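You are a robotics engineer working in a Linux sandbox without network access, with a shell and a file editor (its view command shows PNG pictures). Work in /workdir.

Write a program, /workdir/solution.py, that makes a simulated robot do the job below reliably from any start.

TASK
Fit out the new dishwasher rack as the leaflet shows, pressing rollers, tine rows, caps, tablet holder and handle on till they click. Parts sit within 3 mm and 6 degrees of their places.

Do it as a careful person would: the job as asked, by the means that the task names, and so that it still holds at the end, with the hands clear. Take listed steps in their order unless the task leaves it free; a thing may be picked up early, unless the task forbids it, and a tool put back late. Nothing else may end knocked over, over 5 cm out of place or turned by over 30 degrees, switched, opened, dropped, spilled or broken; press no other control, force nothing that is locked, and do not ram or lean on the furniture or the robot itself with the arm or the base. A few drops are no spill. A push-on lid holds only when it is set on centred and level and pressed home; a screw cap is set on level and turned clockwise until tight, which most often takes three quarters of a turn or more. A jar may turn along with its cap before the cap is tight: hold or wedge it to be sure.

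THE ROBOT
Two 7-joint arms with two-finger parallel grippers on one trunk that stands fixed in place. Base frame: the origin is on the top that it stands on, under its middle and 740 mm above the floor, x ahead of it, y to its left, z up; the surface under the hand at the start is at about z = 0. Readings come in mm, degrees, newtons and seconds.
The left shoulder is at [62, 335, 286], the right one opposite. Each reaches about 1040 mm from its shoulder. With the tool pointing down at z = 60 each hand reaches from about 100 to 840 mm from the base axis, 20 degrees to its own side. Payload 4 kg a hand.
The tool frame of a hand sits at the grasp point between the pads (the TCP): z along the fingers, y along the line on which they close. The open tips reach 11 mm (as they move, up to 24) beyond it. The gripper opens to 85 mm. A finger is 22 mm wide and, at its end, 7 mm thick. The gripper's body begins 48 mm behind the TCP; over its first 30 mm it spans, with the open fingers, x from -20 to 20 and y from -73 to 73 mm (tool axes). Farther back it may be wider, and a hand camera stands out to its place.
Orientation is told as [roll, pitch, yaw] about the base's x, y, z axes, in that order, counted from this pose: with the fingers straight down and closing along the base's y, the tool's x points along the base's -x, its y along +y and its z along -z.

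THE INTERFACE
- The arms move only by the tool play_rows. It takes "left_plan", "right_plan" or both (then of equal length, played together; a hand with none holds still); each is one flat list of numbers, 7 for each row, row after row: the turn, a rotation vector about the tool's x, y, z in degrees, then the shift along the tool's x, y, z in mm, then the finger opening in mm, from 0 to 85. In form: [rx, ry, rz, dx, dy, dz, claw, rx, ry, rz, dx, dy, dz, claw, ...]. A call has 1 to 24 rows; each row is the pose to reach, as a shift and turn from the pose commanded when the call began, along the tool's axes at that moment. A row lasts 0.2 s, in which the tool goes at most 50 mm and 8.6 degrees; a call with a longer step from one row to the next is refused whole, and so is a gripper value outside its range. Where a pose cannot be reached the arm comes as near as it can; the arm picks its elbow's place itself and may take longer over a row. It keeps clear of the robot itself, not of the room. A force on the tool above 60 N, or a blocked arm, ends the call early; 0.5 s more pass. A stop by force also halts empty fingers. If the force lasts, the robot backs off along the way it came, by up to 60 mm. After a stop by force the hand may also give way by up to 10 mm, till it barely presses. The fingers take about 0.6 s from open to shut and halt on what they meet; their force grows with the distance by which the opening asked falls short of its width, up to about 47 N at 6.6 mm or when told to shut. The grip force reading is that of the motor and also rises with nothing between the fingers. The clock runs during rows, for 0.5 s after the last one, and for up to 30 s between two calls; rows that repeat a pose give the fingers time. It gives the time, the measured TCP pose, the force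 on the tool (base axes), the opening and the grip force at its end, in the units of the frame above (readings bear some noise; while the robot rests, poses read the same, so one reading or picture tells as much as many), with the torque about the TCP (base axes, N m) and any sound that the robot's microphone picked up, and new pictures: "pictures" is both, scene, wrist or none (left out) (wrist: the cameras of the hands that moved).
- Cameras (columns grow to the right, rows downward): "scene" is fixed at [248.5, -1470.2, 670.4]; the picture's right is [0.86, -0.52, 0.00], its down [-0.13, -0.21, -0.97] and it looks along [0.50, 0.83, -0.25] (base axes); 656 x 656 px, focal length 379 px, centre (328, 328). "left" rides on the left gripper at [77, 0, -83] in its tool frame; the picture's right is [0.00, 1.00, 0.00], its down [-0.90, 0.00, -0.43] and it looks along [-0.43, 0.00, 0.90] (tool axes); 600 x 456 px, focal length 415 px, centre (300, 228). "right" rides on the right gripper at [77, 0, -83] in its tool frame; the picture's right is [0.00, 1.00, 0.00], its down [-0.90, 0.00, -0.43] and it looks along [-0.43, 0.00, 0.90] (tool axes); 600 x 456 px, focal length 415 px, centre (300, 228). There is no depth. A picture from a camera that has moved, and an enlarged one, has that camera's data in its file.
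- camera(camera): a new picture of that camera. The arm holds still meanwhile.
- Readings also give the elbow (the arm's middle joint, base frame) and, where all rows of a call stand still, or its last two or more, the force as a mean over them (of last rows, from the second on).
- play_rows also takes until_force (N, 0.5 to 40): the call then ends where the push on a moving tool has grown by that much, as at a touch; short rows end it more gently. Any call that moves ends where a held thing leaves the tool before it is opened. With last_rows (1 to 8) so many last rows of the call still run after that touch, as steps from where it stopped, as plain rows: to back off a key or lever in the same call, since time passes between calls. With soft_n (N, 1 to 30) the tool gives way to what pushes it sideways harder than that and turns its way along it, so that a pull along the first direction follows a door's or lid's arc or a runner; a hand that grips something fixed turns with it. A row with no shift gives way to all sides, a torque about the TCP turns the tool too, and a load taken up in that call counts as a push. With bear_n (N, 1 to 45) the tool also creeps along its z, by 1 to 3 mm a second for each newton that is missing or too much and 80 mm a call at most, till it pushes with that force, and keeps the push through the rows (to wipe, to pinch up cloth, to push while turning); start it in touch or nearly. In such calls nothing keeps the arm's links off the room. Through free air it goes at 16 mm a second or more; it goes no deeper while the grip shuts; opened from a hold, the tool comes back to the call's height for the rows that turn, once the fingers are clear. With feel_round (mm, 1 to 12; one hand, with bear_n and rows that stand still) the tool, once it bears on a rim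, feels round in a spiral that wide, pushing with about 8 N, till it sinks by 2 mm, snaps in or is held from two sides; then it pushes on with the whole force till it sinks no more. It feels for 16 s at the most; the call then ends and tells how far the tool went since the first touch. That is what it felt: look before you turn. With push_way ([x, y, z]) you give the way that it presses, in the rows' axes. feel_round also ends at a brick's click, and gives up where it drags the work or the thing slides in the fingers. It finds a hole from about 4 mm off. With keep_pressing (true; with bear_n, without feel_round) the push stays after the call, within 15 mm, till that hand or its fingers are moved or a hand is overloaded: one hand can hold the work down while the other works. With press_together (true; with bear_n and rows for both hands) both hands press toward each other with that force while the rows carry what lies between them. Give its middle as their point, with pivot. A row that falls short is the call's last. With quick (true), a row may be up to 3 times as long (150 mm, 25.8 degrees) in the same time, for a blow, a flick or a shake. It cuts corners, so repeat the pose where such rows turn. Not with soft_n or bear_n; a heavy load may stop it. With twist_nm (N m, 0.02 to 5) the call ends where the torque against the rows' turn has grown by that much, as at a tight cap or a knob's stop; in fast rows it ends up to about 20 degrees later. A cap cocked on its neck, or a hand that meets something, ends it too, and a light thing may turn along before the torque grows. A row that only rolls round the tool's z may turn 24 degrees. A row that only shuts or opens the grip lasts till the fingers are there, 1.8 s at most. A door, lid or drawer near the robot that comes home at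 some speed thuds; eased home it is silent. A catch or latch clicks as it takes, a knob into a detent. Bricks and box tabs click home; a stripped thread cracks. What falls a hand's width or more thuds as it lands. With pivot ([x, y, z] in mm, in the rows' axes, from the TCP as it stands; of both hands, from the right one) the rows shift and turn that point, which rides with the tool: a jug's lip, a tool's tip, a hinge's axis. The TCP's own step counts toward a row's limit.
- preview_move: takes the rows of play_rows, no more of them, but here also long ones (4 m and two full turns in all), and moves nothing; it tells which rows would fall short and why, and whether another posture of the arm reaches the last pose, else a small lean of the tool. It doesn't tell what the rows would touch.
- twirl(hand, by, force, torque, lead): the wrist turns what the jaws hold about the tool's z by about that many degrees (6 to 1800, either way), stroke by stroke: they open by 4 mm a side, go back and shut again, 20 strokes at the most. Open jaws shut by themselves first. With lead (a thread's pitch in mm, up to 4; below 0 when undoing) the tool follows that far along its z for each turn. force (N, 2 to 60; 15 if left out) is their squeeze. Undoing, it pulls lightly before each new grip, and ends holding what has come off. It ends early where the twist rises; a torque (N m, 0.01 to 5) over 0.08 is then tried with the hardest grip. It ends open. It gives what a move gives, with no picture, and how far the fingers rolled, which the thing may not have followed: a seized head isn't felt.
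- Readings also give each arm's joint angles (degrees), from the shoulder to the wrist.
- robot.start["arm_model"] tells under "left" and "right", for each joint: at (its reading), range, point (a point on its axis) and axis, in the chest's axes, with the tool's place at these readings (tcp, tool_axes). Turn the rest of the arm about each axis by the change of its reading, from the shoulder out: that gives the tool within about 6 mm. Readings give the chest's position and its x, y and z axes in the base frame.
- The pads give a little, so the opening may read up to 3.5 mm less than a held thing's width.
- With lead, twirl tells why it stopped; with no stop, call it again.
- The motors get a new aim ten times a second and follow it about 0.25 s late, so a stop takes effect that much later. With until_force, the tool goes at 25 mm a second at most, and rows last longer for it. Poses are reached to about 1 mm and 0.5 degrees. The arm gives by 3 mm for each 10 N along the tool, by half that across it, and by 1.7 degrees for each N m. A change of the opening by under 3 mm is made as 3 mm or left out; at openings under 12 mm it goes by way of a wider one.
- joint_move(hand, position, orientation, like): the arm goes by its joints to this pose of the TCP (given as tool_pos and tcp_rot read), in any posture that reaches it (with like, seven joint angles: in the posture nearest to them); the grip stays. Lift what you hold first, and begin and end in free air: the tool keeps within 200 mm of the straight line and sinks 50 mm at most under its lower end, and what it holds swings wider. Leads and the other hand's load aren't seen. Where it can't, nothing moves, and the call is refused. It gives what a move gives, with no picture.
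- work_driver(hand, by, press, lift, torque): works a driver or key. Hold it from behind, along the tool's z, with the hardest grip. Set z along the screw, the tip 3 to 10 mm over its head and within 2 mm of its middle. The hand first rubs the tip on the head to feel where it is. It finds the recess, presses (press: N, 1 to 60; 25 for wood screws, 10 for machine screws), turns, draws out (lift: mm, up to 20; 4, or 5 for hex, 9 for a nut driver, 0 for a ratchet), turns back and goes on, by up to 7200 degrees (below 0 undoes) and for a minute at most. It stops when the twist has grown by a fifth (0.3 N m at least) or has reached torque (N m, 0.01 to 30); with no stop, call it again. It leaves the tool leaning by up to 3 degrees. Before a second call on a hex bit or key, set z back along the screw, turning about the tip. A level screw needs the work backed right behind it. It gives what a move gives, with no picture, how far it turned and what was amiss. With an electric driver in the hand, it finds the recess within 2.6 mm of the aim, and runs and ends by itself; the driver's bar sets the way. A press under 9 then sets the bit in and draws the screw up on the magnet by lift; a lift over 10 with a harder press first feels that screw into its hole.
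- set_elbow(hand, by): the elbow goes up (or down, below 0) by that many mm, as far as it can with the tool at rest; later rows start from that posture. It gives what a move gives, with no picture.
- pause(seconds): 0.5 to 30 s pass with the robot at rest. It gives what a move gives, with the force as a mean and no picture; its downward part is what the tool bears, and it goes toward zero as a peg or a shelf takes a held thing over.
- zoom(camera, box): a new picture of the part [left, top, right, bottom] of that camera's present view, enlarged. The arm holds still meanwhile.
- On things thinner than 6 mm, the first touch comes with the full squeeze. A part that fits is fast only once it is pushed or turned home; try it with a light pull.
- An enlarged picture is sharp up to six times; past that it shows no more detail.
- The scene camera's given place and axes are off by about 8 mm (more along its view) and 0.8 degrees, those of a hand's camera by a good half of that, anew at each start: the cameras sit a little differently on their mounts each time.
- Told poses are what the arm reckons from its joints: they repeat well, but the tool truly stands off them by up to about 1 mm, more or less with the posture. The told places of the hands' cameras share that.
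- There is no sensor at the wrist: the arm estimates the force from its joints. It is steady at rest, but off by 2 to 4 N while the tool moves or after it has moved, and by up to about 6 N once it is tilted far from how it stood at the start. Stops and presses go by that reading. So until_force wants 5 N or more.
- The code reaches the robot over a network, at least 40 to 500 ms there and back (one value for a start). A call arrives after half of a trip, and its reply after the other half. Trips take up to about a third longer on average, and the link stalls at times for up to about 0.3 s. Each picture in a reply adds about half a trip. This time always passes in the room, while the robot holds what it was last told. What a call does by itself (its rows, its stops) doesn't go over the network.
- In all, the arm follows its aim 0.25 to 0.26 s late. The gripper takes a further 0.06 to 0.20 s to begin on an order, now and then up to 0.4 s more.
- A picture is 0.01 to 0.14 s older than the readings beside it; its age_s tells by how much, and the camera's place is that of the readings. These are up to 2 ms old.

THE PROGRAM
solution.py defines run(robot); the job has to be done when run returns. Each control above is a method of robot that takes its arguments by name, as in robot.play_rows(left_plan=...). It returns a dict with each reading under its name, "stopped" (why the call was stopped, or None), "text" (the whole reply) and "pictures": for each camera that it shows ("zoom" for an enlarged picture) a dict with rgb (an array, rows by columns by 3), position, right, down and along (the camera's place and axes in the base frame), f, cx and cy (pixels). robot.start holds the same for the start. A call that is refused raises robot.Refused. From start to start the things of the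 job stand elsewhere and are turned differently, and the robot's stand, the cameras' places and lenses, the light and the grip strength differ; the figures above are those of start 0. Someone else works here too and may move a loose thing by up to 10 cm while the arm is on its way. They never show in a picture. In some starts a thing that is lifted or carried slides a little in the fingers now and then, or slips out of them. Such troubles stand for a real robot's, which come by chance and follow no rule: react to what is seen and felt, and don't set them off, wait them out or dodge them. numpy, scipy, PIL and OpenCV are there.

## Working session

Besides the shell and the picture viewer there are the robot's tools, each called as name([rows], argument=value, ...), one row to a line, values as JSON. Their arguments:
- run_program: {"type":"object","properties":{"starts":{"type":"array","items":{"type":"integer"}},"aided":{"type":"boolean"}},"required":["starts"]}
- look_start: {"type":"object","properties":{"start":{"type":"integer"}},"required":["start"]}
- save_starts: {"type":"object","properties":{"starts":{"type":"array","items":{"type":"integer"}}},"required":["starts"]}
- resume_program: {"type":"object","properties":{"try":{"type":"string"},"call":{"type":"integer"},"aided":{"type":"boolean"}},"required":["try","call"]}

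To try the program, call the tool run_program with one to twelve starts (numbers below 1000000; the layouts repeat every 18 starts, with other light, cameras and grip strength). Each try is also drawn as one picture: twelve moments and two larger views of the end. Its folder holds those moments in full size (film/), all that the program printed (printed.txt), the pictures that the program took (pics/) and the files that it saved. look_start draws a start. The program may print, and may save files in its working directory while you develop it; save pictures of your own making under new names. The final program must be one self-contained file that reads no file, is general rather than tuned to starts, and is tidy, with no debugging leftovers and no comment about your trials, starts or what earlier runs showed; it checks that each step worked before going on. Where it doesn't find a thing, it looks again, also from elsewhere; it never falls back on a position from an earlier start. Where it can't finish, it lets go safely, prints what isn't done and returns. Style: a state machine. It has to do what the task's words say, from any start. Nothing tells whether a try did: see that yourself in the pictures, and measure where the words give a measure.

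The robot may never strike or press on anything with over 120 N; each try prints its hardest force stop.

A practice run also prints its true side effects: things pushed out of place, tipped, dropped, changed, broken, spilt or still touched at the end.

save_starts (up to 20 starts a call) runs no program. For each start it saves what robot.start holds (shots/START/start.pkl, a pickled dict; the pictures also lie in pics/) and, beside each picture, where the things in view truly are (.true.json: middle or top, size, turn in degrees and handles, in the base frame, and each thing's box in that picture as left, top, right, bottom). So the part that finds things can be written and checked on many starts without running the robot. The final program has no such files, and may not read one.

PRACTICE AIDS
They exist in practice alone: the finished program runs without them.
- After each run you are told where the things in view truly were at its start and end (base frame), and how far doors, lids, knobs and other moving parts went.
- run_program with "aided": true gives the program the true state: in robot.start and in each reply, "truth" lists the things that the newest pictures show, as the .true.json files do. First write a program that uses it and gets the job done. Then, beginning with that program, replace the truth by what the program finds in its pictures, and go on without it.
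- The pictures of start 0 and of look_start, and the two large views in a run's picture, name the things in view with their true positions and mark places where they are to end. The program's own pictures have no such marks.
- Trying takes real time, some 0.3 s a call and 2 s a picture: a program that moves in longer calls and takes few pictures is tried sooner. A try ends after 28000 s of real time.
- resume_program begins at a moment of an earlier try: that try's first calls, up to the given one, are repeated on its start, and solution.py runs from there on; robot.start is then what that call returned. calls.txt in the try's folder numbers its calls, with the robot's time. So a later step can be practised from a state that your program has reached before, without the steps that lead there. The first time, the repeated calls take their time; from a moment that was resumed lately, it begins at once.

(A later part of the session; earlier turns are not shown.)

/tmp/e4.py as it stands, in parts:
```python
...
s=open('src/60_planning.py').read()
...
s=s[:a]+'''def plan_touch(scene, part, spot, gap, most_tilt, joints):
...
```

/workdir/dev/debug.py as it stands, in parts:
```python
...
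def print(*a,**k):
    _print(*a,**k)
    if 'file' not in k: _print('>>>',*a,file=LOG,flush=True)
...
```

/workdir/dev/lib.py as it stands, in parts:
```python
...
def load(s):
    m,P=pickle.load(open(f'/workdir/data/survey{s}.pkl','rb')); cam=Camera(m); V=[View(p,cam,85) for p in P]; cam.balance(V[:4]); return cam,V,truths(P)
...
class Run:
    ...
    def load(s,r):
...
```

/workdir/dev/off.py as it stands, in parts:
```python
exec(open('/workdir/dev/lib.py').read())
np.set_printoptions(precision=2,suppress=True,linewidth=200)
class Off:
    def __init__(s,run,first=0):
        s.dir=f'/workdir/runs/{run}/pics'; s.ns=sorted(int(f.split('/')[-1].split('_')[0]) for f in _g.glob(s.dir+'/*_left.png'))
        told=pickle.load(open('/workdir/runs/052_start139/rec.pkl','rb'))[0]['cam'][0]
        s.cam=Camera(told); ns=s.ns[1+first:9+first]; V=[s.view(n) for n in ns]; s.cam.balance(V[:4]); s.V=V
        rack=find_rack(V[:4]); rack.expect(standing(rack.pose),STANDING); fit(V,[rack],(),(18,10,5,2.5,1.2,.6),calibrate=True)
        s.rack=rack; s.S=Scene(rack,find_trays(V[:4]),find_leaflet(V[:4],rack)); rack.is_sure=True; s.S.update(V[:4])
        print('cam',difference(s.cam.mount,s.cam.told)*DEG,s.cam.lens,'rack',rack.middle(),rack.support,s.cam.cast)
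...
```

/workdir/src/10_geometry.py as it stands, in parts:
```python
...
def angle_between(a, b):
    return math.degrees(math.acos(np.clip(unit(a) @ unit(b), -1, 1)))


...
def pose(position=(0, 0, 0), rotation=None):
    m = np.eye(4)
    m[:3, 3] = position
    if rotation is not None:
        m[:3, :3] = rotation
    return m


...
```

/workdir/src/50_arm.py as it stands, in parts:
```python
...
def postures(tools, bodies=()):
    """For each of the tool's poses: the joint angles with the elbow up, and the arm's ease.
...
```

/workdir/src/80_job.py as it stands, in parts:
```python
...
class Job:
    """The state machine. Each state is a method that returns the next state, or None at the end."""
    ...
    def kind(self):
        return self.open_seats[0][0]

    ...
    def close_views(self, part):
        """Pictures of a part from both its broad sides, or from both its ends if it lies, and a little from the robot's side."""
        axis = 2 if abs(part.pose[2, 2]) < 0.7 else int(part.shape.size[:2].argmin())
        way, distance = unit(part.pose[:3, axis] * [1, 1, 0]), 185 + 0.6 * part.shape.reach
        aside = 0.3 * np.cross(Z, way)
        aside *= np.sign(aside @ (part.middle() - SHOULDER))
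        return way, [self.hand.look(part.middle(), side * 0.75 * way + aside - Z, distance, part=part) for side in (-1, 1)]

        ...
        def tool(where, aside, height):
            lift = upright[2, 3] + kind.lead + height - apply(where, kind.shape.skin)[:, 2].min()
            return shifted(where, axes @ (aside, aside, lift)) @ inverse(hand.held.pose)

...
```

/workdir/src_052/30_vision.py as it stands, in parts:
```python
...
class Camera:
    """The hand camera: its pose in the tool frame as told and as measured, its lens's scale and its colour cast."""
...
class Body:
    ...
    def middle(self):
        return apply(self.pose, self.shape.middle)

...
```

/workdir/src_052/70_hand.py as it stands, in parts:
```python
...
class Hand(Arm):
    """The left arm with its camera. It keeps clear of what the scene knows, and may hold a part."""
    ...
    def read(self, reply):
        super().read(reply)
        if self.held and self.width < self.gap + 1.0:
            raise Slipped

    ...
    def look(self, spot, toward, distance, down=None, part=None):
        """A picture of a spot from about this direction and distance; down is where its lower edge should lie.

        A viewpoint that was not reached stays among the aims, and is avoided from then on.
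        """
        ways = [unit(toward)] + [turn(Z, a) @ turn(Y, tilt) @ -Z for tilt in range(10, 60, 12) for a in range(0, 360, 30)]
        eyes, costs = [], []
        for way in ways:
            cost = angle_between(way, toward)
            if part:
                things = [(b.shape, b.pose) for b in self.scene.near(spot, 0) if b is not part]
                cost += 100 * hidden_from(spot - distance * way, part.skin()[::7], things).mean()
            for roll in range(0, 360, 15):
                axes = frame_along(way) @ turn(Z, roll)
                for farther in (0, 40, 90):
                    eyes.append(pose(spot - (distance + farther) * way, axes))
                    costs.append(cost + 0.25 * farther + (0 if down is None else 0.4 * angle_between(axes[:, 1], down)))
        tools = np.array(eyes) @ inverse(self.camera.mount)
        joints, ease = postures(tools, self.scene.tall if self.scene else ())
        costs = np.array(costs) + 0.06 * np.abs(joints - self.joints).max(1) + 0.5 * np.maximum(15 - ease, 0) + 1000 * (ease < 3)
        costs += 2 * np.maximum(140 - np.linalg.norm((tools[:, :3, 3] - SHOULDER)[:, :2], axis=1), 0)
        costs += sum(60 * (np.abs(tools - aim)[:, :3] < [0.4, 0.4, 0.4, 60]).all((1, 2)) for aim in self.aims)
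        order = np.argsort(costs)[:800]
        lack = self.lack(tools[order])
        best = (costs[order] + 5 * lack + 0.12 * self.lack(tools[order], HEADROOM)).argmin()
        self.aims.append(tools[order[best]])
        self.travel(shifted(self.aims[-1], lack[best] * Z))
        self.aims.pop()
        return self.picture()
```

View /tmp/s.png

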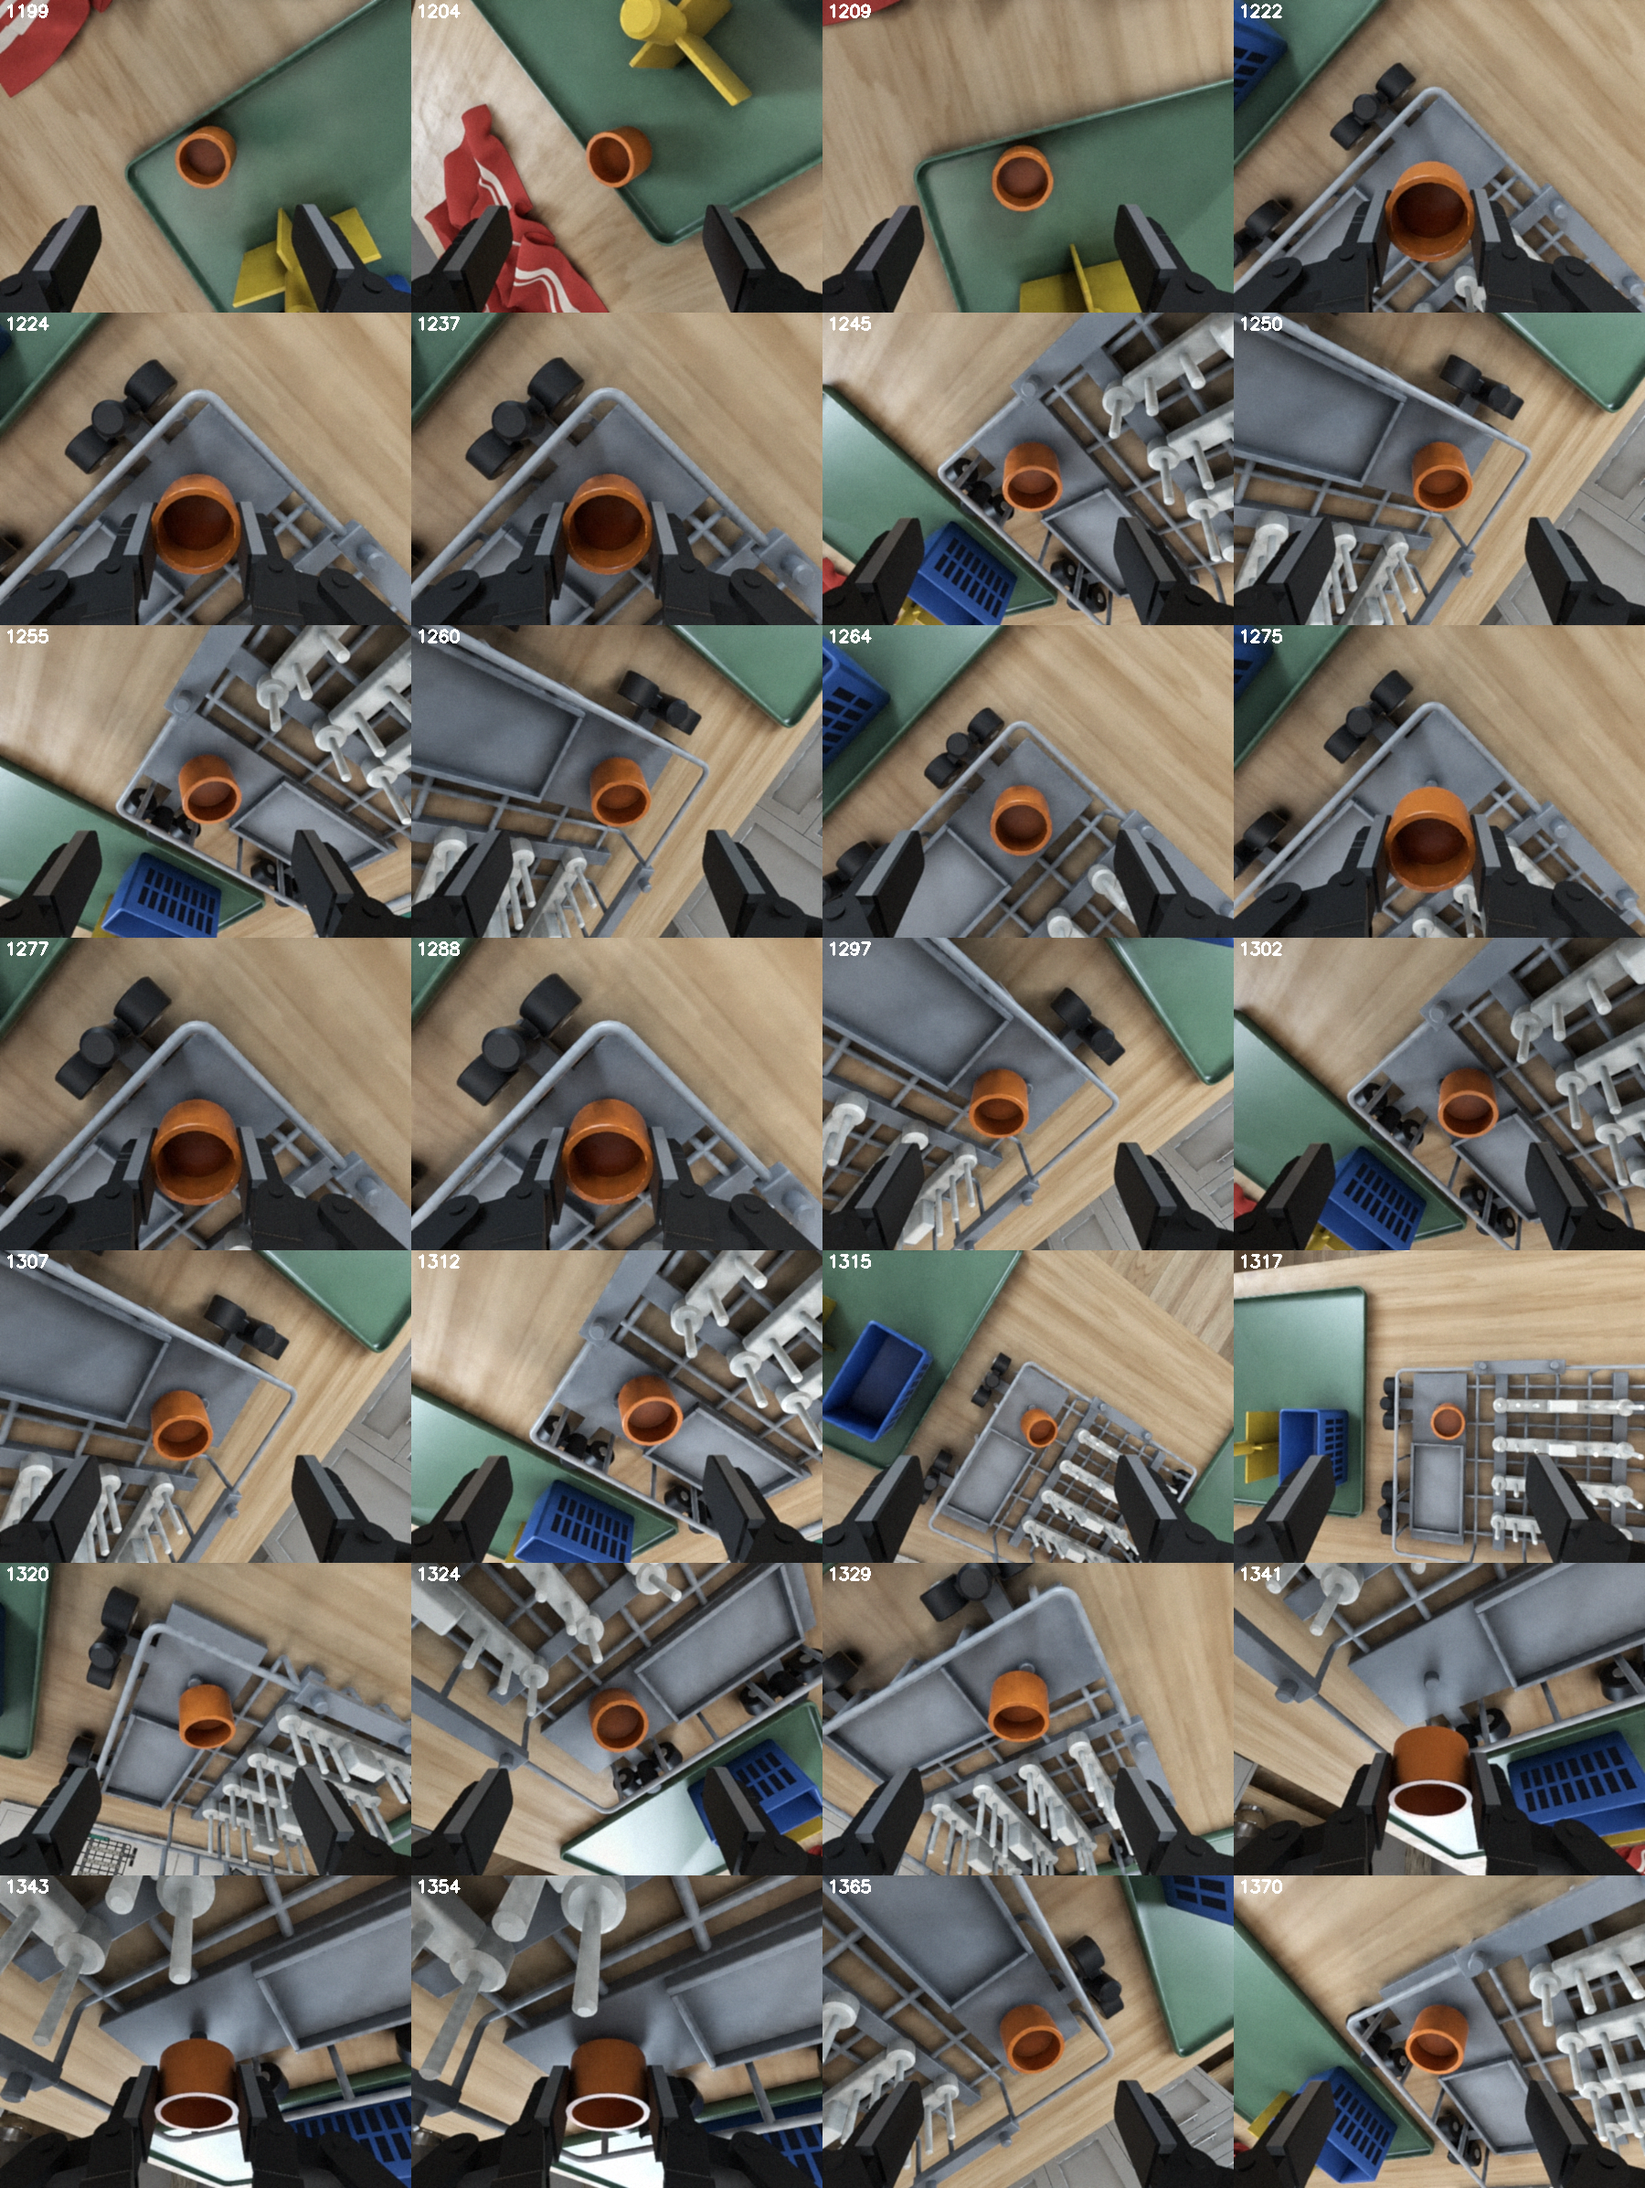

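```bash
cd /workdir && cat src/38_kinds.py; grep -n "def tablet\|def cup" -A10 src/20_models.py; for f in runs/052_start*/log.txt runs/049_start*/log.txt; do awk '/fitted a prong cap/{n++} n==6 && /plan |off goal|>>> tab/{print} /fitted a tablet/{exit}' $f | cut -c1-110 | tr '\n' '|'; echo; done
```

```text
# ---------------------------------------------------------------- the parts

UPRIGHT, UPSIDE_DOWN = np.eye(3), turn(X, 180)
Y_UP, X_UP = turn(X, 90), turn(Y, -90)
LEAST_PLAY = 2.0


class Hold:
    """A way to take a part: the line on which the pads close, the width there, and the patch that they can touch.

    The patch is a box round the middle; a side of zero makes it a line, as on a cylinder. The margin is kept between
    the fingers' backs and the part, where they could wedge in it.
    """

    def __init__(self, axis, width, middle, patch, cost=0.0, margin=0.0):
        self.axis, self.width, self.middle, self.cost, self.margin = unit(axis), width, np.array(middle, float), cost, margin
        ticks = [spaced(-size / 2, size / 2, 1.0) for size in patch]
        self.patch = self.middle + np.stack(np.meshgrid(*ticks), -1).reshape(-1, 3)
        self.is_line = np.count_nonzero(patch) == 1
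        self.gap, self.shut = int(min(round(width + 2 * LEAST_PLAY), OPEN)), round(width - 2)
        self.has_play = self.gap - width > LEAST_PLAY

    def grips(self, shape):
        """The tool's poses, in the part's frame, that hold it well, and their costs."""
        across = frame_along(self.axis)[:, 0]
        far = np.linalg.norm(self.patch - self.middle, axis=1).max()
        tip, step = finger_tip(self.shut), max(1.5, far / 8)
        tools = []
        for angle in np.arange(0, 360, 7.5):
            z = turn(self.axis, angle) @ across
            axes = np.column_stack([np.cross(self.axis, z), self.axis, z])
            tools += [pose(self.middle + axes @ (aside, 0, depth - tip), axes)
                      for depth in np.arange(16, -far, -step) for aside in (-8, -5, -2.5, 0, 2.5, 5, 8)]
        tools = np.array(tools)
        patch = (self.patch - tools[:, None, :3, 3]) @ tools[:, :3, :3]
        held = (np.abs(patch[..., 0]) < PAD_WIDTH / 2 - 0.5) & (patch[..., 2] < tip - 0.5) & (patch[..., 2] > tip - PAD_LENGTH)
        span = held.sum(1) if self.is_line else np.sqrt(held.sum(1))
        centre = (patch * held[..., None]).sum(1) / np.maximum(held.sum(1), 1)[:, None]
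        middle = ((self.middle - tools[:, None, :3, 3]) @ tools[:, :3, :3])[:, 0]
        cost = (self.cost + np.interp(span, (4, 6, 12), (8, 2.1, 0)) + 0.06 * np.abs(centre[:, 0])
                + 0.04 * np.abs(middle[:, 0]) + 0.3 * np.maximum(centre[:, 2] - tip + 5, 0))
        tools, cost = tools[span >= 4], cost[span >= 4]
        points = np.vstack([finger_points(self.gap)[0], PALM_POINTS])
        points = points[points[:, 2] > -55]
        inner = (np.abs(points[:, 1]) < self.gap / 2 + 0.1) & (points[:, 2] > finger_tip(self.gap) - PAD_LENGTH - 0.1)
        room = np.zeros((len(tools), 2))
        for k in range(0, len(tools), 100):
            distance = shape.room(placed(tools[k:k + 100], points), self.margin + 2)
            room[k:k + 100] = np.column_stack([distance[:, inner].min(1), distance[:, ~inner].min(1) - self.margin])
        fits = (room[:, 0] > (self.gap - self.width) / 2 - 0.4) & (room[:, 1] > -0.1)
        tools, cost = tools[fits], (cost + 0.6 * (2 - room[:, 1]))[fits]
        return np.vstack([tools, tools @ pose(rotation=turn(Z, 180))]), np.tile(cost, 2)


class Kind:
    """A kind of part: its shape, the ways in which it rests and is held, and its seats on the rack or on its host.

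    Its rests are listed by how many quarter turns they are from upright, and topples tells how unlikely it is to be
    found upside down. Its seat begins to guide it at the height lead above home, and lets it sink freely to below snug.
    One that clicks has a crown: the height at which the fingertips can press on it, and their gap for that.
    """

    def __init__(self, name, shape, rests, holds, seats, lead, snug, crown=None, is_round=False, topples=0.15, host=None):
        self.name, self.shape, self.holds, self.host = name, shape, holds, host
        self.lead, self.snug, self.crown, self.is_round, self.topples = lead, snug, crown, is_round, topples
        self.rests = [pose((0, 0, -(shape.skin @ r[2]).min()), r) for r in rests]
        self.seats = [pose(seat) for seat in seats]
        self.spins = np.array([pose(rotation=turn(Z, a)) for a in range(0, 360, 15 if is_round else 180)])
        self.area = min(silhouette(apply(rest, shape.corners)[..., :2] + 100, (200, 200)).sum() for rest in self.rests)

    def grips(self):
        """All its grips: the tool's poses, the costs, and the number of each one's hold."""
        found = [hold.grips(self.shape) for hold in self.holds]
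        return (*(np.concatenate(column) for column in zip(*found)),
                np.concatenate([np.full(len(f[0]), k) for k, f in enumerate(found)]))

    def same_turn(self, a, b):
        """The angle between two of its poses, less what its symmetry allows."""
        if self.is_round:
            return angle_between(a[:3, 2], b[:3, 2])
        return min(apart(a @ spin, b)[1] for spin in self.spins)

    def is_at(self, where, seat):
        off = apply(where, self.shape.middle) - apply(seat, self.shape.middle)
        return norm(off) < 2.9 and self.same_turn(where, seat) < (5.5 if self.crown else 4.0)

    def stands_on(self, where, seat, slack=1.0):
        """Whether it is so far onto a seat, and so true to it, that a push from above will take it home."""
        off = apply(where, self.shape.middle) - apply(seat, self.shape.middle)
        righted = pose(rotation=turn_onto(where[:3, 2], Z) @ where[:3, :3])
        return (norm(off[:2]) < 2.5 * slack and -3 < off[2] < self.snug
                and angle_between(where[:3, 2], Z) < 8 * slack and self.same_turn(righted, seat) < 4 * slack)

    def end_for_end(self, where):
        return where @ pose(2 * self.shape.middle[2] * Z, UPSIDE_DOWN)

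    def rolled(self, where, angle):
        """Its pose after a turn about its longest axis."""
        return where @ pose(self.shape.middle, turn(np.eye(3)[self.shape.size.argmax()], angle)) @ pose(-self.shape.middle)

    def resting(self, rest, yaw, spot):
        """Its pose at rest, with its middle above a spot on a level surface."""
        where = pose(rotation=turn(Z, yaw)) @ rest
        return shifted(where, spot - apply(where, self.shape.middle) * [1, 1, 0])

    def nearest_rest(self, where):
        """The number of the rest that a pose comes nearest to, and that pose levelled to it."""
        options = []
        for number, rest in enumerate(self.rests):
            for spin in self.spins:
                up = where[:3, :3] @ spin[:3, :3] @ rest[2, :3]
                options.append((angle_between(up, Z), number, turn_onto(up, Z) @ where[:3, :3] @ spin[:3, :3]))
        _, number, rotation = min(options, key=lambda option: option[0])
        return number, pose(apply(where, self.shape.middle) - rotation @ self.shape.middle, rotation)

    def yaws(self, rest, step):
        """The turns about the vertical that look different in this way of resting."""
        if abs(rest[2, 2]) < 0.9:
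            return np.arange(0, 360, step)
        return [0] if self.is_round else np.arange(0, 180, step)


ROLLER = Kind(
    "roller clip", roller_shape(), [UPRIGHT, X_UP, UPSIDE_DOWN],
    [Hold(X, 17, (0, 0, 20), (0, 0, 22)), Hold(Y, 68, (0, 0, 12), (12, 0, 0)), Hold(Y, 17, (0, 0, 27), (0, 0, 8), 1)]
    + [Hold(turn(X, angle) @ Z, 24, (0, 22, 12), (12, 0, 0), 1) for angle in (-30, 0, 30)],
    [np.subtract(peg, 7 * Z) for peg in ROLLER_PEGS], 10, 5.2, (33, 0), topples=0.05)
ROW = Kind(
    "tine row", row_shape(), [UPRIGHT, Y_UP],
    [Hold(Y, 12, (0, 0, 25), (24, 0, 18)), Hold(X, 56.5, (0, 0, 36), (0, 0, 30), 3, margin=2.5),
     Hold(Z, 35.5, (0, 0, 17.75), (24, 10, 0))],
    ROW_PLACES, 9, 7.0, (35.5, 0))
CAP = Kind(
    "prong cap", cap_shape(), [UPRIGHT, Y_UP, UPSIDE_DOWN],
    [Hold(X, 14, (0, 0, 9), (0, 0, 16)), Hold(Z, 19, (0, 0, 9.5), (9, 9, 0))],
    [np.subtract(top, 11 * Z) for top in PRONG_TOPS], 11, 5.2, (19, 0), is_round=True, topples=0.0)
CUP = Kind(
    "tablet holder", cup_shape(), [UPRIGHT, Y_UP, UPSIDE_DOWN],
    [Hold(X, 38, (0, 0, 14), (0, 0, 26)), Hold(Z, 28, (0, 0, 14), (26, 26, 0), 1)],
    [CUP_PEG], 8, 8.8, (27.7, 26), is_round=True)
BASKET = Kind(
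    "cutlery holder", basket_shape(), [UPRIGHT, Y_UP, X_UP],
    [Hold(X, 56, (0, 0, 44), (0, 30, 34)), Hold(X, 56, (0, 34, 31), (0, 24, 30), 2), Hold(Z, 62, (18, 0, 31), (20, 30, 0), 2)],
    [POCKET], 8, 3.5)
DIVIDER = Kind(
    "cutlery divider", divider_shape(), [UPRIGHT, X_UP @ turn(Z, 27.3), X_UP @ turn(Z, -27.3)],
    [Hold(turn(Z, angle) @ X, 16, (0, 0, 69), (0, 0, 22)) for angle in (0, 63, 90, 117)],
    [4 * Z], 58, 3.0, host=BASKET)
HANDLE = Kind(
    "handle", handle_shape(), [UPRIGHT, Y_UP, UPSIDE_DOWN],
    [Hold(Y, 14, (0, 0, 10), (24, 0, 18)), Hold(X, 85, (0, 0, 10), (0, 0, 19), 3), Hold(Z, 20, (0, 0, 10), (24, 10, 0))],
    [HANDLE_PLACE], 9, 7.0, (20, 0))
LEAFLET_ORDER = [ROLLER, ROW, CAP, CUP, BASKET, DIVIDER, HANDLE]
111:def cup_shape():
112-    s = Shape("orange", 2.0)
113-    s.post((0, 0, 0), 19, 27.7)
114-    s.circle((0, 0, 27.7), Z, 15.6)
115-    for out in (X, Y, -X, -Y):
116-        s.mark(14.5 * out + 27.7 * Z, Z, 3.2, True)
117-        s.mark(14.5 * out, -Z, 3.2, False)
118-    return s.finish()
119-
120-
121-def basket_shape():
   plan S2.7 h0 37u/0>37u/0 g46,44 part-in-tool [ 0.   0.  23.3] pick [893.8 616.1  33.1] place [545.7 403.6  |   off goal j [-0.1 -0.1  7.3  0.  -0.6  0.1] |
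   plan S1.1 h0 22u/0>22u/0 g46,44 part-in-tool [ 2.5  0.  17.1] pick [852.2 529.5  32.3] place [560.3 428.5  |   off goal j [ 0.7 -0.4  6.3  0.4 -0.3 -0.1] |
   plan S1.0 h0 14u/0>14u/0 g46,44 part-in-tool [ 0.   0.  23.3] pick [752.3 623.3  37. ] place [501.3 424.3  |   off goal j [-0.1 -0.9  4.9  0.4  0.1  0.2] |
   plan S0.6 h0 15u/0>14u/0 g46,44 part-in-tool [ 2.5  0.  21.8] pick [768.6 651.3  38.2] place [540.9 441.3  |   off goal j [ 0.1  0.4  6.9  0.1 -0.3  0.2] |
   plan S2.3 h0 29u/0>29u/0 g46,44 part-in-tool [-0.   0.  21.8] pick [830.4 594.1  36.2] place [598.4 378.9  |>>> tablet holder: it has moved|   plan S2.2 h0 29u/0>29u/0 g46,44 part-in-tool [ 0.   0.  21.8] pick [830.3 593.8  36.8] place [598.4 378.9  |>>> tablet holder: it has moved|   plan S3.8 h0 22u/0>22u/0 g46,46 part-in-tool [ 0.   0.  26.5] pick [831.1 594.   42.3] place [599.2 378.9  |>>> tablet holder: it has moved|   plan S3.8 h0 22u/0>22u/0 g46,46 part-in-tool [ 0.   0.  26.5] pick [831.2 594.   42.2] place [599.2 378.9  |>>> tablet holder: it has moved|   plan S3.9 h0 29d/0>29d/0 g46,44 part-in-tool [-0.  -0.  23.3] pick [832.5 588.4  38.2] place [598.1 375.9  |   off goal j [-0.6  0.6  5.2 -0.5  0.   0.4] |
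   plan S1.5 h0 30u/0>29u/0 g46,44 part-in-tool [-0.   0.  21.8] pick [864.5 642.   32.1] place [528.8 432.8  |   off goal j [ 0.2  0.1  7.   0.3 -0.4 -0.2] |
   plan S3.6 h0 37u/0>37u/0 g46,44 part-in-tool [-2.5  0.  21.8] pick [934.8 570.2  32.6] place [556.5 415.7  |   off goal j [ 0.5  0.2  5.5  0.2 -0.8  0.1] |
   plan r0:7.1 h0 44d/0>45d/0 g46,46 part-in-tool [ 0.   0.  17.1] pick [953.6 557.6  26.4] place [297.6 105.5|   plan S0.6 h0 7d/0>7d/0 g46,44 part-in-tool [-2.5  0.  21.8] pick [298.8 111.1  39. ] place [360.7 378.9  45|   off goal j [-1.7  0.1  5.4  0.2 -2.9  0.6] |
   plan S2.0 h0 22u/0>22u/0 g46,46 part-in-tool [ 2.5  0.  21.8] pick [796.5 594.7  37.5] place [505.3 434.5  |   off goal j [ 0.2  1.   7.2 -0.4 -0.1 -0.4] |
   plan S0.6 h0 15u/0>15u/0 g46,46 part-in-tool [ 2.5  0.  18.6] pick [753.4 649.6  35.7] place [561.7 418.8  |   off goal j [-0.3  0.2  5.5  0.3 -1.2 -0. ] |
   plan S0.6 h0 15u/0>15u/0 g46,46 part-in-tool [ 2.5  0.  20.2] pick [744.6 645.5  36.5] place [591.5 395.6  |   off goal j [ 0.  -0.1  6.1 -0.1 -0.3 -0.4] |
   plan S0.6 h0 15u/0>14u/0 g46,46 part-in-tool [ 2.5  0.  21.8] pick [761.6 660.2  38.5] place [583.8 373.6  |   off goal j [-2.5 -0.3  5.   1.  -5.5 -1.3] |
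   plan r0:7.1 h0 45d/0>45d/0 g46,46 part-in-tool [ 0.   0.  18.6] pick [952.2 557.3  26.8] place [368.9  66.2|   plan S0.6 h0 7d/0>7d/0 g46,44 part-in-tool [-2.5  0.  17.1] pick [383.2  65.1  34.6] place [392.3 334.   41|   off goal j [ 1.2  0.   6.5  0.1 -0.   0.1] |
   plan S2.3 h0 22u/0>22u/0 g46,46 part-in-tool [ 2.5  0.  21.8] pick [796.3 595.   37.4] place [507.2 434.7  |   off goal j [-0.4 -0.4  5.9  2.5 -0.9 -0.1] |
   plan S0.6 h0 15u/0>14u/0 g46,46 part-in-tool [ 2.5  0.  17.1] pick [752.  653.3  33.7] place [561.6 418.   |   off goal j [ 0.2 -0.   4.7  0.1 -0.1  0.4] |
   plan S0.6 h0 15u/0>15u/0 g46,46 part-in-tool [ 2.5  0.  20.2] pick [744.5 646.1  37. ] place [592.9 398.2  |   off goal j [ 0.3  0.   6.3 -0.3 -0.6  0.2] |
   plan S0.8 h0 15u/0>14u/0 g46,44 part-in-tool [ 2.5  0.  17.1] pick [762.8 660.1  33.7] place [586.2 379.3  |   off goal j [ 0.3  0.1  5.5  0.3 -0.1 -0.2] |
   plan S1.9 h0 15u/0>15u/0 g46,46 part-in-tool [ 2.5  0.  21.8] pick [737.9 654.   38.3] place [563.  408.2  |   off goal j [ 0.3 -0.3  6.5 -0.  -0.3 -0.1] |
   plan S6.8 h0 44u/0>44u/0 g46,44 part-in-tool [-8.   0.  24.9] pick [959.6 539.6  37.5] place [510.4 478.7  |   off goal j [ 0.2 -0.   7.4  0.5 -0.2  0.1] |
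   plan S0.6 h0 15u/0>14u/0 g46,44 part-in-tool [ 2.5  0.  18.6] pick [734.5 690.1  34.4] place [498.9 274.6  |   off goal j [-0.2 -0.5  7.  -0.1 -0.4  0.1] |

   plan S1.2 h0 15u/0>14u/0 g46,46 part-in-tool [ 2.5  0.  20.2] pick [717.3 672.2  36.7] place [559.5 415.5  |   off goal j [ 0.7  0.1  6.3 -0.   0.4  0.4] |
   plan S1.0 h0 22u/0>22u/0 g54,46 part-in-tool [ 2.5  0.  20.2] pick [854.5 498.   35.7] place [524.7 408.9  |   off goal p [-0.1 -0.   1.2  0.2 -0.6 -0.2] snap|
```

```bash
cd /workdir && grep -n "def palm_shape" -A14 src/20_models.py && cat > /tmp/l.py <<'E'
exec(open('/workdir/dev/lib.py').read())
import re
src=open('/workdir/src/70_hand.py').read().replace("        order = np.argsort(costs)[:800]","        costs += PEN[0]*(joints[:,5]<0)\n        order = np.argsort(costs)[:800]")
PEN=[0]; exec(src)
class H(Hand):
    def __init__(s,S,cam): s.scene,s.held,s.aims,s.camera,s.width=S,None,[],cam,85; s.joints=np.array([0,40,0,80,0,70,0.])
    def travel(s,t): s.tool=t; s.joints=postures(t[None])[0][0]
    def picture(s): return s.joints[5],(s.tool@s.camera.mount)[:3,2]
    def look(s,spot,toward,*a,**k):
        j,w=Hand.look(s,spot,toward,*a,**k); return round(j),round(angle_between(w,toward))
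tot=0
for name in ['052_start135','052_start137','052_start139','052_start142']:
    run=Run(name)
    for r in run.R:
        if r['state']!='inspect' or not r['part']: continue
        r=dict(r,views=[]); V,S,part,_=run.load(r); c=Camera(r['cam'][0]); job=Job.__new__(Job); out=[]; tot+=1
        for PEN[0] in (0,15,30):
            job.hand=H(S,c); out.append(job.close_views(part)[1])
            if min(j for j,_ in out[0])>0: break
        else: print(name,part.kind.name,part.middle().round(),'lying' if abs(part.pose[2,2])<.7 else '',out)
print(tot)
E
python3 /tmp/l.py
```

```text
199:def palm_shape():
200-    """The rest of the hand: the gripper's body, the camera on its stalk, the block opposite, and the wrist."""
201-    s = Shape("black", 9.0)
202-    s.box((0, 0, -76), (42, 56, 56))
203-    s.box((0, 0, -87), (42, 130, 36))
204-    s.box((82.5, 0, -94.5), (26, 26, 26), axes=turn(Y, -25.5))
205-    s.rod((75, 0, -102), (36, 0, -120), 6)
206-    s.box((-41, 0, -100), (26, 34, 36))
207-    s.spacing = 13.0
208-    s.box((55, 0, -148), (46, 60, 24))
209-    s.rod((0, 0, -98), (0, 0, -150), 39)
210-    s.rod((0, 0, -150), (0, 0, -330), 47)
211-    return s.finish()
212-
213-
052_start135 roller clip [803. 449.  20.]  [[(73, 15), (-36, 0)], [(73, 15), (48, 0)], [(73, 15), (48, 0)]]
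052_start135 cutlery holder [663. 529.  35.]  [[(86, 0), (-39, 0)], [(86, 0), (40, 8)], [(86, 0), (40, 8)]]
052_start135 cutlery divider [723. 588.  45.]  [[(72, 15), (-62, 0)], [(72, 15), (48, 6)], [(72, 15), (48, 6)]]
052_start137 roller clip [777. 439.  20.]  [[(67, 17), (-34, 0)], [(67, 17), (57, 9)], [(67, 17), (57, 9)]]
052_start137 roller clip [819. 474.  20.]  [[(68, 18), (-42, 0)], [(68, 18), (67, 9)], [(68, 18), (67, 9)]]
052_start137 roller clip [990. 564.   9.] lying [[(36, 48), (-26, 0)], [(36, 48), (45, 0)], [(36, 48), (45, 0)]]
052_start137 roller clip [479. 166.   9.] lying [[(-6, 0), (40, 0)], [(17, 0), (31, 0)], [(17, 0), (31, 0)]]
052_start137 prong cap [450.  46.  11.] lying [[(-29, 0), (63, 0)], [(32, 0), (59, 0)], [(32, 0), (59, 0)]]
052_start137 tablet holder [757. 626.  14.]  [[(73, 17), (-57, 0)], [(73, 17), (71, 17)], [(73, 17), (71, 17)]]
052_start137 cutlery holder [645. 532.  35.]  [[(89, 0), (-42, 0)], [(89, 0), (38, 11)], [(89, 0), (38, 11)]]
052_start137 cutlery divider [710. 585.  45.]  [[(74, 17), (-36, 0)], [(74, 17), (41, 12)], [(74, 17), (41, 12)]]
052_start137 handle [695. 525.  15.]  [[(-39, 0), (88, 7)], [(32, 9), (88, 7)], [(32, 9), (88, 7)]]
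052_start139 roller clip [792. 459.  20.]  [[(61, 15), (-29, 0)], [(61, 15), (47, 0)], [(61, 15), (47, 0)]]
052_start139 roller clip [830. 497.  20.]  [[(56, 20), (-45, 0)], [(56, 20), (47, 0)], [(56, 20), (47, 0)]]
052_start139 cutlery holder [653. 539.  35.]  [[(86, 0), (-45, 0)], [(86, 0), (38, 8)], [(86, 0), (38, 8)]]
052_start139 cutlery divider [712. 598.  45.]  [[(72, 15), (-40, 0)], [(72, 15), (49, 6)], [(72, 15), (49, 6)]]
052_start142 roller clip [803. 450.  20.]  [[(73, 14), (-48, 0)], [(73, 14), (48, 0)], [(73, 14), (48, 0)]]
052_start142 roller clip [842. 489.  20.]  [[(70, 15), (-45, 0)], [(70, 15), (48, 0)], [(70, 15), (48, 0)]]
052_start142 prong cap [426.  83.  11.] lying [[(-17, 0), (53, 0)], [(20, 0), (54, 0)], [(20, 0), (54, 0)]]
052_start142 tablet holder [966. 558.  14.]  [[(43, 46), (-29, 0)], [(43, 46), (43, 0)], [(43, 46), (43, 0)]]
052_start142 cutlery holder [663. 530.  35.]  [[(86, 0), (-39, 0)], [(86, 0), (32, 8)], [(86, 0), (32, 8)]]
052_start142 cutlery divider [723. 589.  45.]  [[(72, 15), (-62, 0)], [(72, 15), (41, 6)], [(72, 15), (41, 6)]]
052_start142 handle [693. 585.  15.]  [[(-33, 7), (82, 7)], [(28, 9), (79, 7)], [(28, 9), (79, 7)]]
105
```

```bash
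cd /workdir && ls src dev && cmp solution.py dev/final_057.py && wc -l src/* && cat build.sh && cat dev/sub.py && cat dev/ends.py
```

```text
dev:
arm0.py
base.py
blk.py
c1.py
c2.py
c3.py
c4.py
d1.py
d2.py
d3.py
d4.py
debug.py
e1.py
e2.py
e3.py
ends.py
f1.py
f2.py
f3.py
f4.py
final_053.py
final_057.py
g1.py
h1.py
h2.py
h3.py
h4.py
h5.py
hs.py
i1.py
j5.py
j6.py
k1.py
l1.py
l2.py
l3.py
l4.py
l5.py
lg.sh
lib.py
off.py
p1.py
p2.py
p3.py
pics.py
r1.py
resume.py
shapefit.py
shapes_p.py
show.py
snaps.py
solution_036.py
src_049
sub.py
sum.sh
t1.py
t2.py
t3.py
t4.py
util.py
v1.py
w1.py
w2.py
w3.py
w4.py
w5.py
w6.py
w7.py
w8.py
why.py
x1.py
x2.py
x3.py
x4.py
x5.py
y1.py
y2.py
y3.py
y4.py
y5.py

src:
10_geometry.py
20_models.py
30_vision.py
35_finding.py
38_kinds.py
40_scene.py
50_arm.py
60_planning.py
70_hand.py
80_job.py
   268 src/10_geometry.py
   215 src/20_models.py
   326 src/30_vision.py
    82 src/35_finding.py
   156 src/38_kinds.py
   246 src/40_scene.py
   149 src/50_arm.py
   269 src/60_planning.py
   137 src/70_hand.py
   480 src/80_job.py
  2328 total
#!/bin/bash
cd /workdir
if [ "$1" = final ]; then cat src/*.py > solution.py; else cat src/*.py dev/debug.py > solution.py; [ -n "$1" ] && echo "$1" >> solution.py; fi
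python3 -m py_compile solution.py && wc -l solution.py
def sub(f,a,b,n=1):
    f='/workdir/'+f if '/' in f else __import__('glob').glob('/workdir/src/'+f+'*')[0]
    s=open(f).read(); assert s.count(a)==n,(f,a,s.count(a)); open(f,'w').write(s.replace(a,b))
import sys,glob,cv2,numpy as np
ims=[]
for d in sorted(glob.glob(f'/workdir/runs/{sys.argv[1]}_start*'),key=lambda d:int(d.split('start')[-1])):
    f=sorted(glob.glob(d+'/pics/*_left.png'),key=lambda f:int(f.split('/')[-1].split('_')[0]))[-int(sys.argv[2]) if len(sys.argv)>2 else -1]
    im=cv2.imread(f); cv2.putText(im,d.split('start')[-1],(5,22),0,.8,(0,0,255),2); ims.append(im)
while len(ims)%3: ims.append(np.zeros_like(ims[0]))
cv2.imwrite('/tmp/s.png',np.vstack([np.hstack(ims[i:i+3]) for i in range(0,len(ims),3)]))
```

```bash
cd /workdir && cat src/70_hand*
```

```text
# ---------------------------------------------------------------- moving about and looking

CLEARANCE, HEADROOM = 20.0, 102.0
LONGEST_LEG = np.array([45, 45, 45, 45, 50, 45, 100])
GRIPPED = np.array([0.8, 0.4, 0.8, 0.7, 2, 1.5])
SLID = np.array([4, 0.5, 4, 3, 12, 6])


class Stuck(Exception):
    """The job cannot go on."""


class Slipped(Exception):
    """The part has left the fingers."""


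class Blocked(Exception):
    """The hand or the arm has met something on its way."""


class Hand(Arm):
    """The left arm with its camera. It keeps clear of what the scene knows, and may hold a part."""

    def __init__(self, robot):
        self.scene, self.held, self.aims = None, None, []
        super().__init__(robot, "left")
        self.camera = Camera(inverse(self.tool) @ picture_pose(robot.start["pictures"]["left"]))

    def read(self, reply):
        super().read(reply)
        if self.held and self.width < self.gap + 1.0:
            raise Slipped

    def picture(self):
        return View(self.robot.camera(camera="left")["pictures"]["left"], self.camera, self.width, self.held)

    def has_slid(self, view, hold):
        """Measures how the part sits in the fingers, and tells whether that has changed.

        Gloss and shade can hide some of a part, and much of a cap, so its colour where none should be counts most.
        """
        held, before, others = self.held, self.held.anchor, self.scene.near(self.tool[:3, 3], 0)
        if view.shows(held, others) < 0.4 * view.shows(held, ()):
            held.support = FAINT
            return False

        def tried(where, spread, reaches):
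            held.expect(where, spread)
            fit([view], [held], others, reaches)
            return merit(held, [view], others), copy.copy(held)

        steady, starts = tried(before, GRIPPED, (1.5, 0.6))[1], [before]
        if steady.support < FAINT:
            pivot, down = apply(before, hold.middle), -self.tool[2, :3] * [1, 0, 1]
            starts += [pose(pivot + sunk * down, turn(Y, angle)) @ pose(-pivot) @ before
                       for sunk in (-7, 0, 7, 14) for angle in range(-96, 97, 16)]
        moved = max((tried(where, SLID, (6, 3, 1.2, 0.6)) for where in starts), key=lambda found: found[0])[1]
        own, foreign = view.spill(moved, steady)
        gain = 1.0 if foreign > 1.5 * own + 15 else 0.1 if own > 10 else 1.0 if held.kind is CAP else 0.18
        slid = moved.support > max(steady.support + gain, FAINT) and moved.support * moved.seen > 0.9 * steady.support * steady.seen
        best = moved if slid else steady
        held.support, held.pose, held.anchor = best.support, best.pose, best.pose if slid else before
        return slid

    def lack(self, tools, least=0.0):
        """How much higher the hand and its load have to be, at each pose, to clear what is known and a least height."""
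        points = [PALM_POINTS[::2], finger_corners(round(self.width))]
        if self.held:
            points.append(apply(self.held.pose, self.held.shape.corners[:, ::2]).reshape(-1, 3))
        points = placed(tools, np.vstack(points).astype(np.float32))
        room = bench_terrain(self.scene.bodies(), CLEARANCE).above(points) if self.scene else points[..., 2] - LEAFLET_SIZE[1]
        return np.maximum(np.maximum(CLEARANCE - room, least - points[..., 2]).max(1), 0)

    def above(self, tool, least=0.0):
        """The pose straight above a pose, by at least so much, at which the hand is clear of things."""
        return within_reach(shifted(tool, max(least, self.lack(tool[None])[0]) * Z))

    def travel(self, target):
        """Goes by its joints to above a pose, higher than any part can stand, and gently down from there."""
        end = postures(target[None])[0][0]
        legs = 1 + int((np.abs(end - self.joints) / LONGEST_LEG).max())
        joints = np.linspace(self.joints, end, 12 * legs + 1)
        tools = np.array([self.tool, *map(tool_at, joints[1:-1]), target])
        lack, ticks = self.lack(tools, HEADROOM), np.arange(len(tools))
        lifts = lack + maximum_filter1d(lack - np.interp(ticks, ticks[::12], lack[::12]), 25)
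        way = [within_reach(shifted(tool, lift * Z)) for tool, lift in zip(tools[::12], lifts[::12])]
        if lifts[0] > 3 and not self.move(way[0]) and self.stopped:
            raise Blocked
        stops = self.vault(end, 2 * legs) if self.joints[5] * end[5] < 0 else zip(way[1:-1], joints[12::12])
        if not all(self.swing(tool, like) for tool, like in [*stops, (way[-1], end)]):
            raise Blocked
        if apart(self.tool, target)[0] > 3 and not self.creep(target):
            raise Blocked

    def vault(self, end, legs):
        """The stops on a way on which the wrist bends over to its other side; the arm leans back to keep the hand clear."""
        joints = np.linspace(self.joints, end, 4 * legs + 1)[:, None] - np.arange(0, 48, 3)[:, None] * np.eye(7)[1]
        tools = np.apply_along_axis(tool_at, 2, joints)
        lack = self.lack(tools.reshape(-1, 4, 4), HEADROOM).reshape(tools.shape[:2])
        leans = maximum_filter1d(lack.argmin(1), 9)
        return [(tools[k, leans[k]], joints[k, leans[k]]) for k in range(4, 4 * legs, 4)]

    def creep(self, *targets, step=5.0, force=TOUCH):
        """Moves slowly, and stops at a touch; tells whether it got through untouched."""
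        return self.move(*targets, step=step, until_force=force)

    def look(self, spot, toward, distance, down=None, part=None):
        """A picture of a spot from about this direction and distance; down is where its lower edge should lie.

        A viewpoint that was not reached stays among the aims, and is avoided from then on.
        """
        ways = [unit(toward)] + [turn(Z, a) @ turn(Y, tilt) @ -Z for tilt in range(10, 60, 12) for a in range(0, 360, 30)]
        eyes, costs = [], []
        for way in ways:
            cost = angle_between(way, toward)
            if part:
                things = [(b.shape, b.pose) for b in self.scene.near(spot, 0) if b is not part]
                cost += 100 * hidden_from(spot - distance * way, part.skin()[::7], things).mean()
            for roll in range(0, 360, 15):
                axes = frame_along(way) @ turn(Z, roll)
                for farther in (0, 40, 90):
                    eyes.append(pose(spot - (distance + farther) * way, axes))
                    costs.append(cost + 0.25 * farther + (0 if down is None else 0.4 * angle_between(axes[:, 1], down)))
        tools = np.array(eyes) @ inverse(self.camera.mount)
        joints, ease = postures(tools, self.scene.tall if self.scene else ())
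        costs = np.array(costs) + 0.06 * np.abs(joints - self.joints).max(1) + 0.5 * np.maximum(15 - ease, 0) + 1000 * (ease < 3)
        costs += 2 * np.maximum(140 - np.linalg.norm((tools[:, :3, 3] - SHOULDER)[:, :2], axis=1), 0)
        costs += sum(60 * (np.abs(tools - aim)[:, :3] < [0.4, 0.4, 0.4, 60]).all((1, 2)) for aim in self.aims)
        order = np.argsort(costs)[:800]
        lack = self.lack(tools[order])
        best = (costs[order] + 5 * lack + 0.12 * self.lack(tools[order], HEADROOM)).argmin()
        self.aims.append(tools[order[best]])
        self.travel(shifted(self.aims[-1], lack[best] * Z))
        self.aims.pop()
        return self.picture()
```

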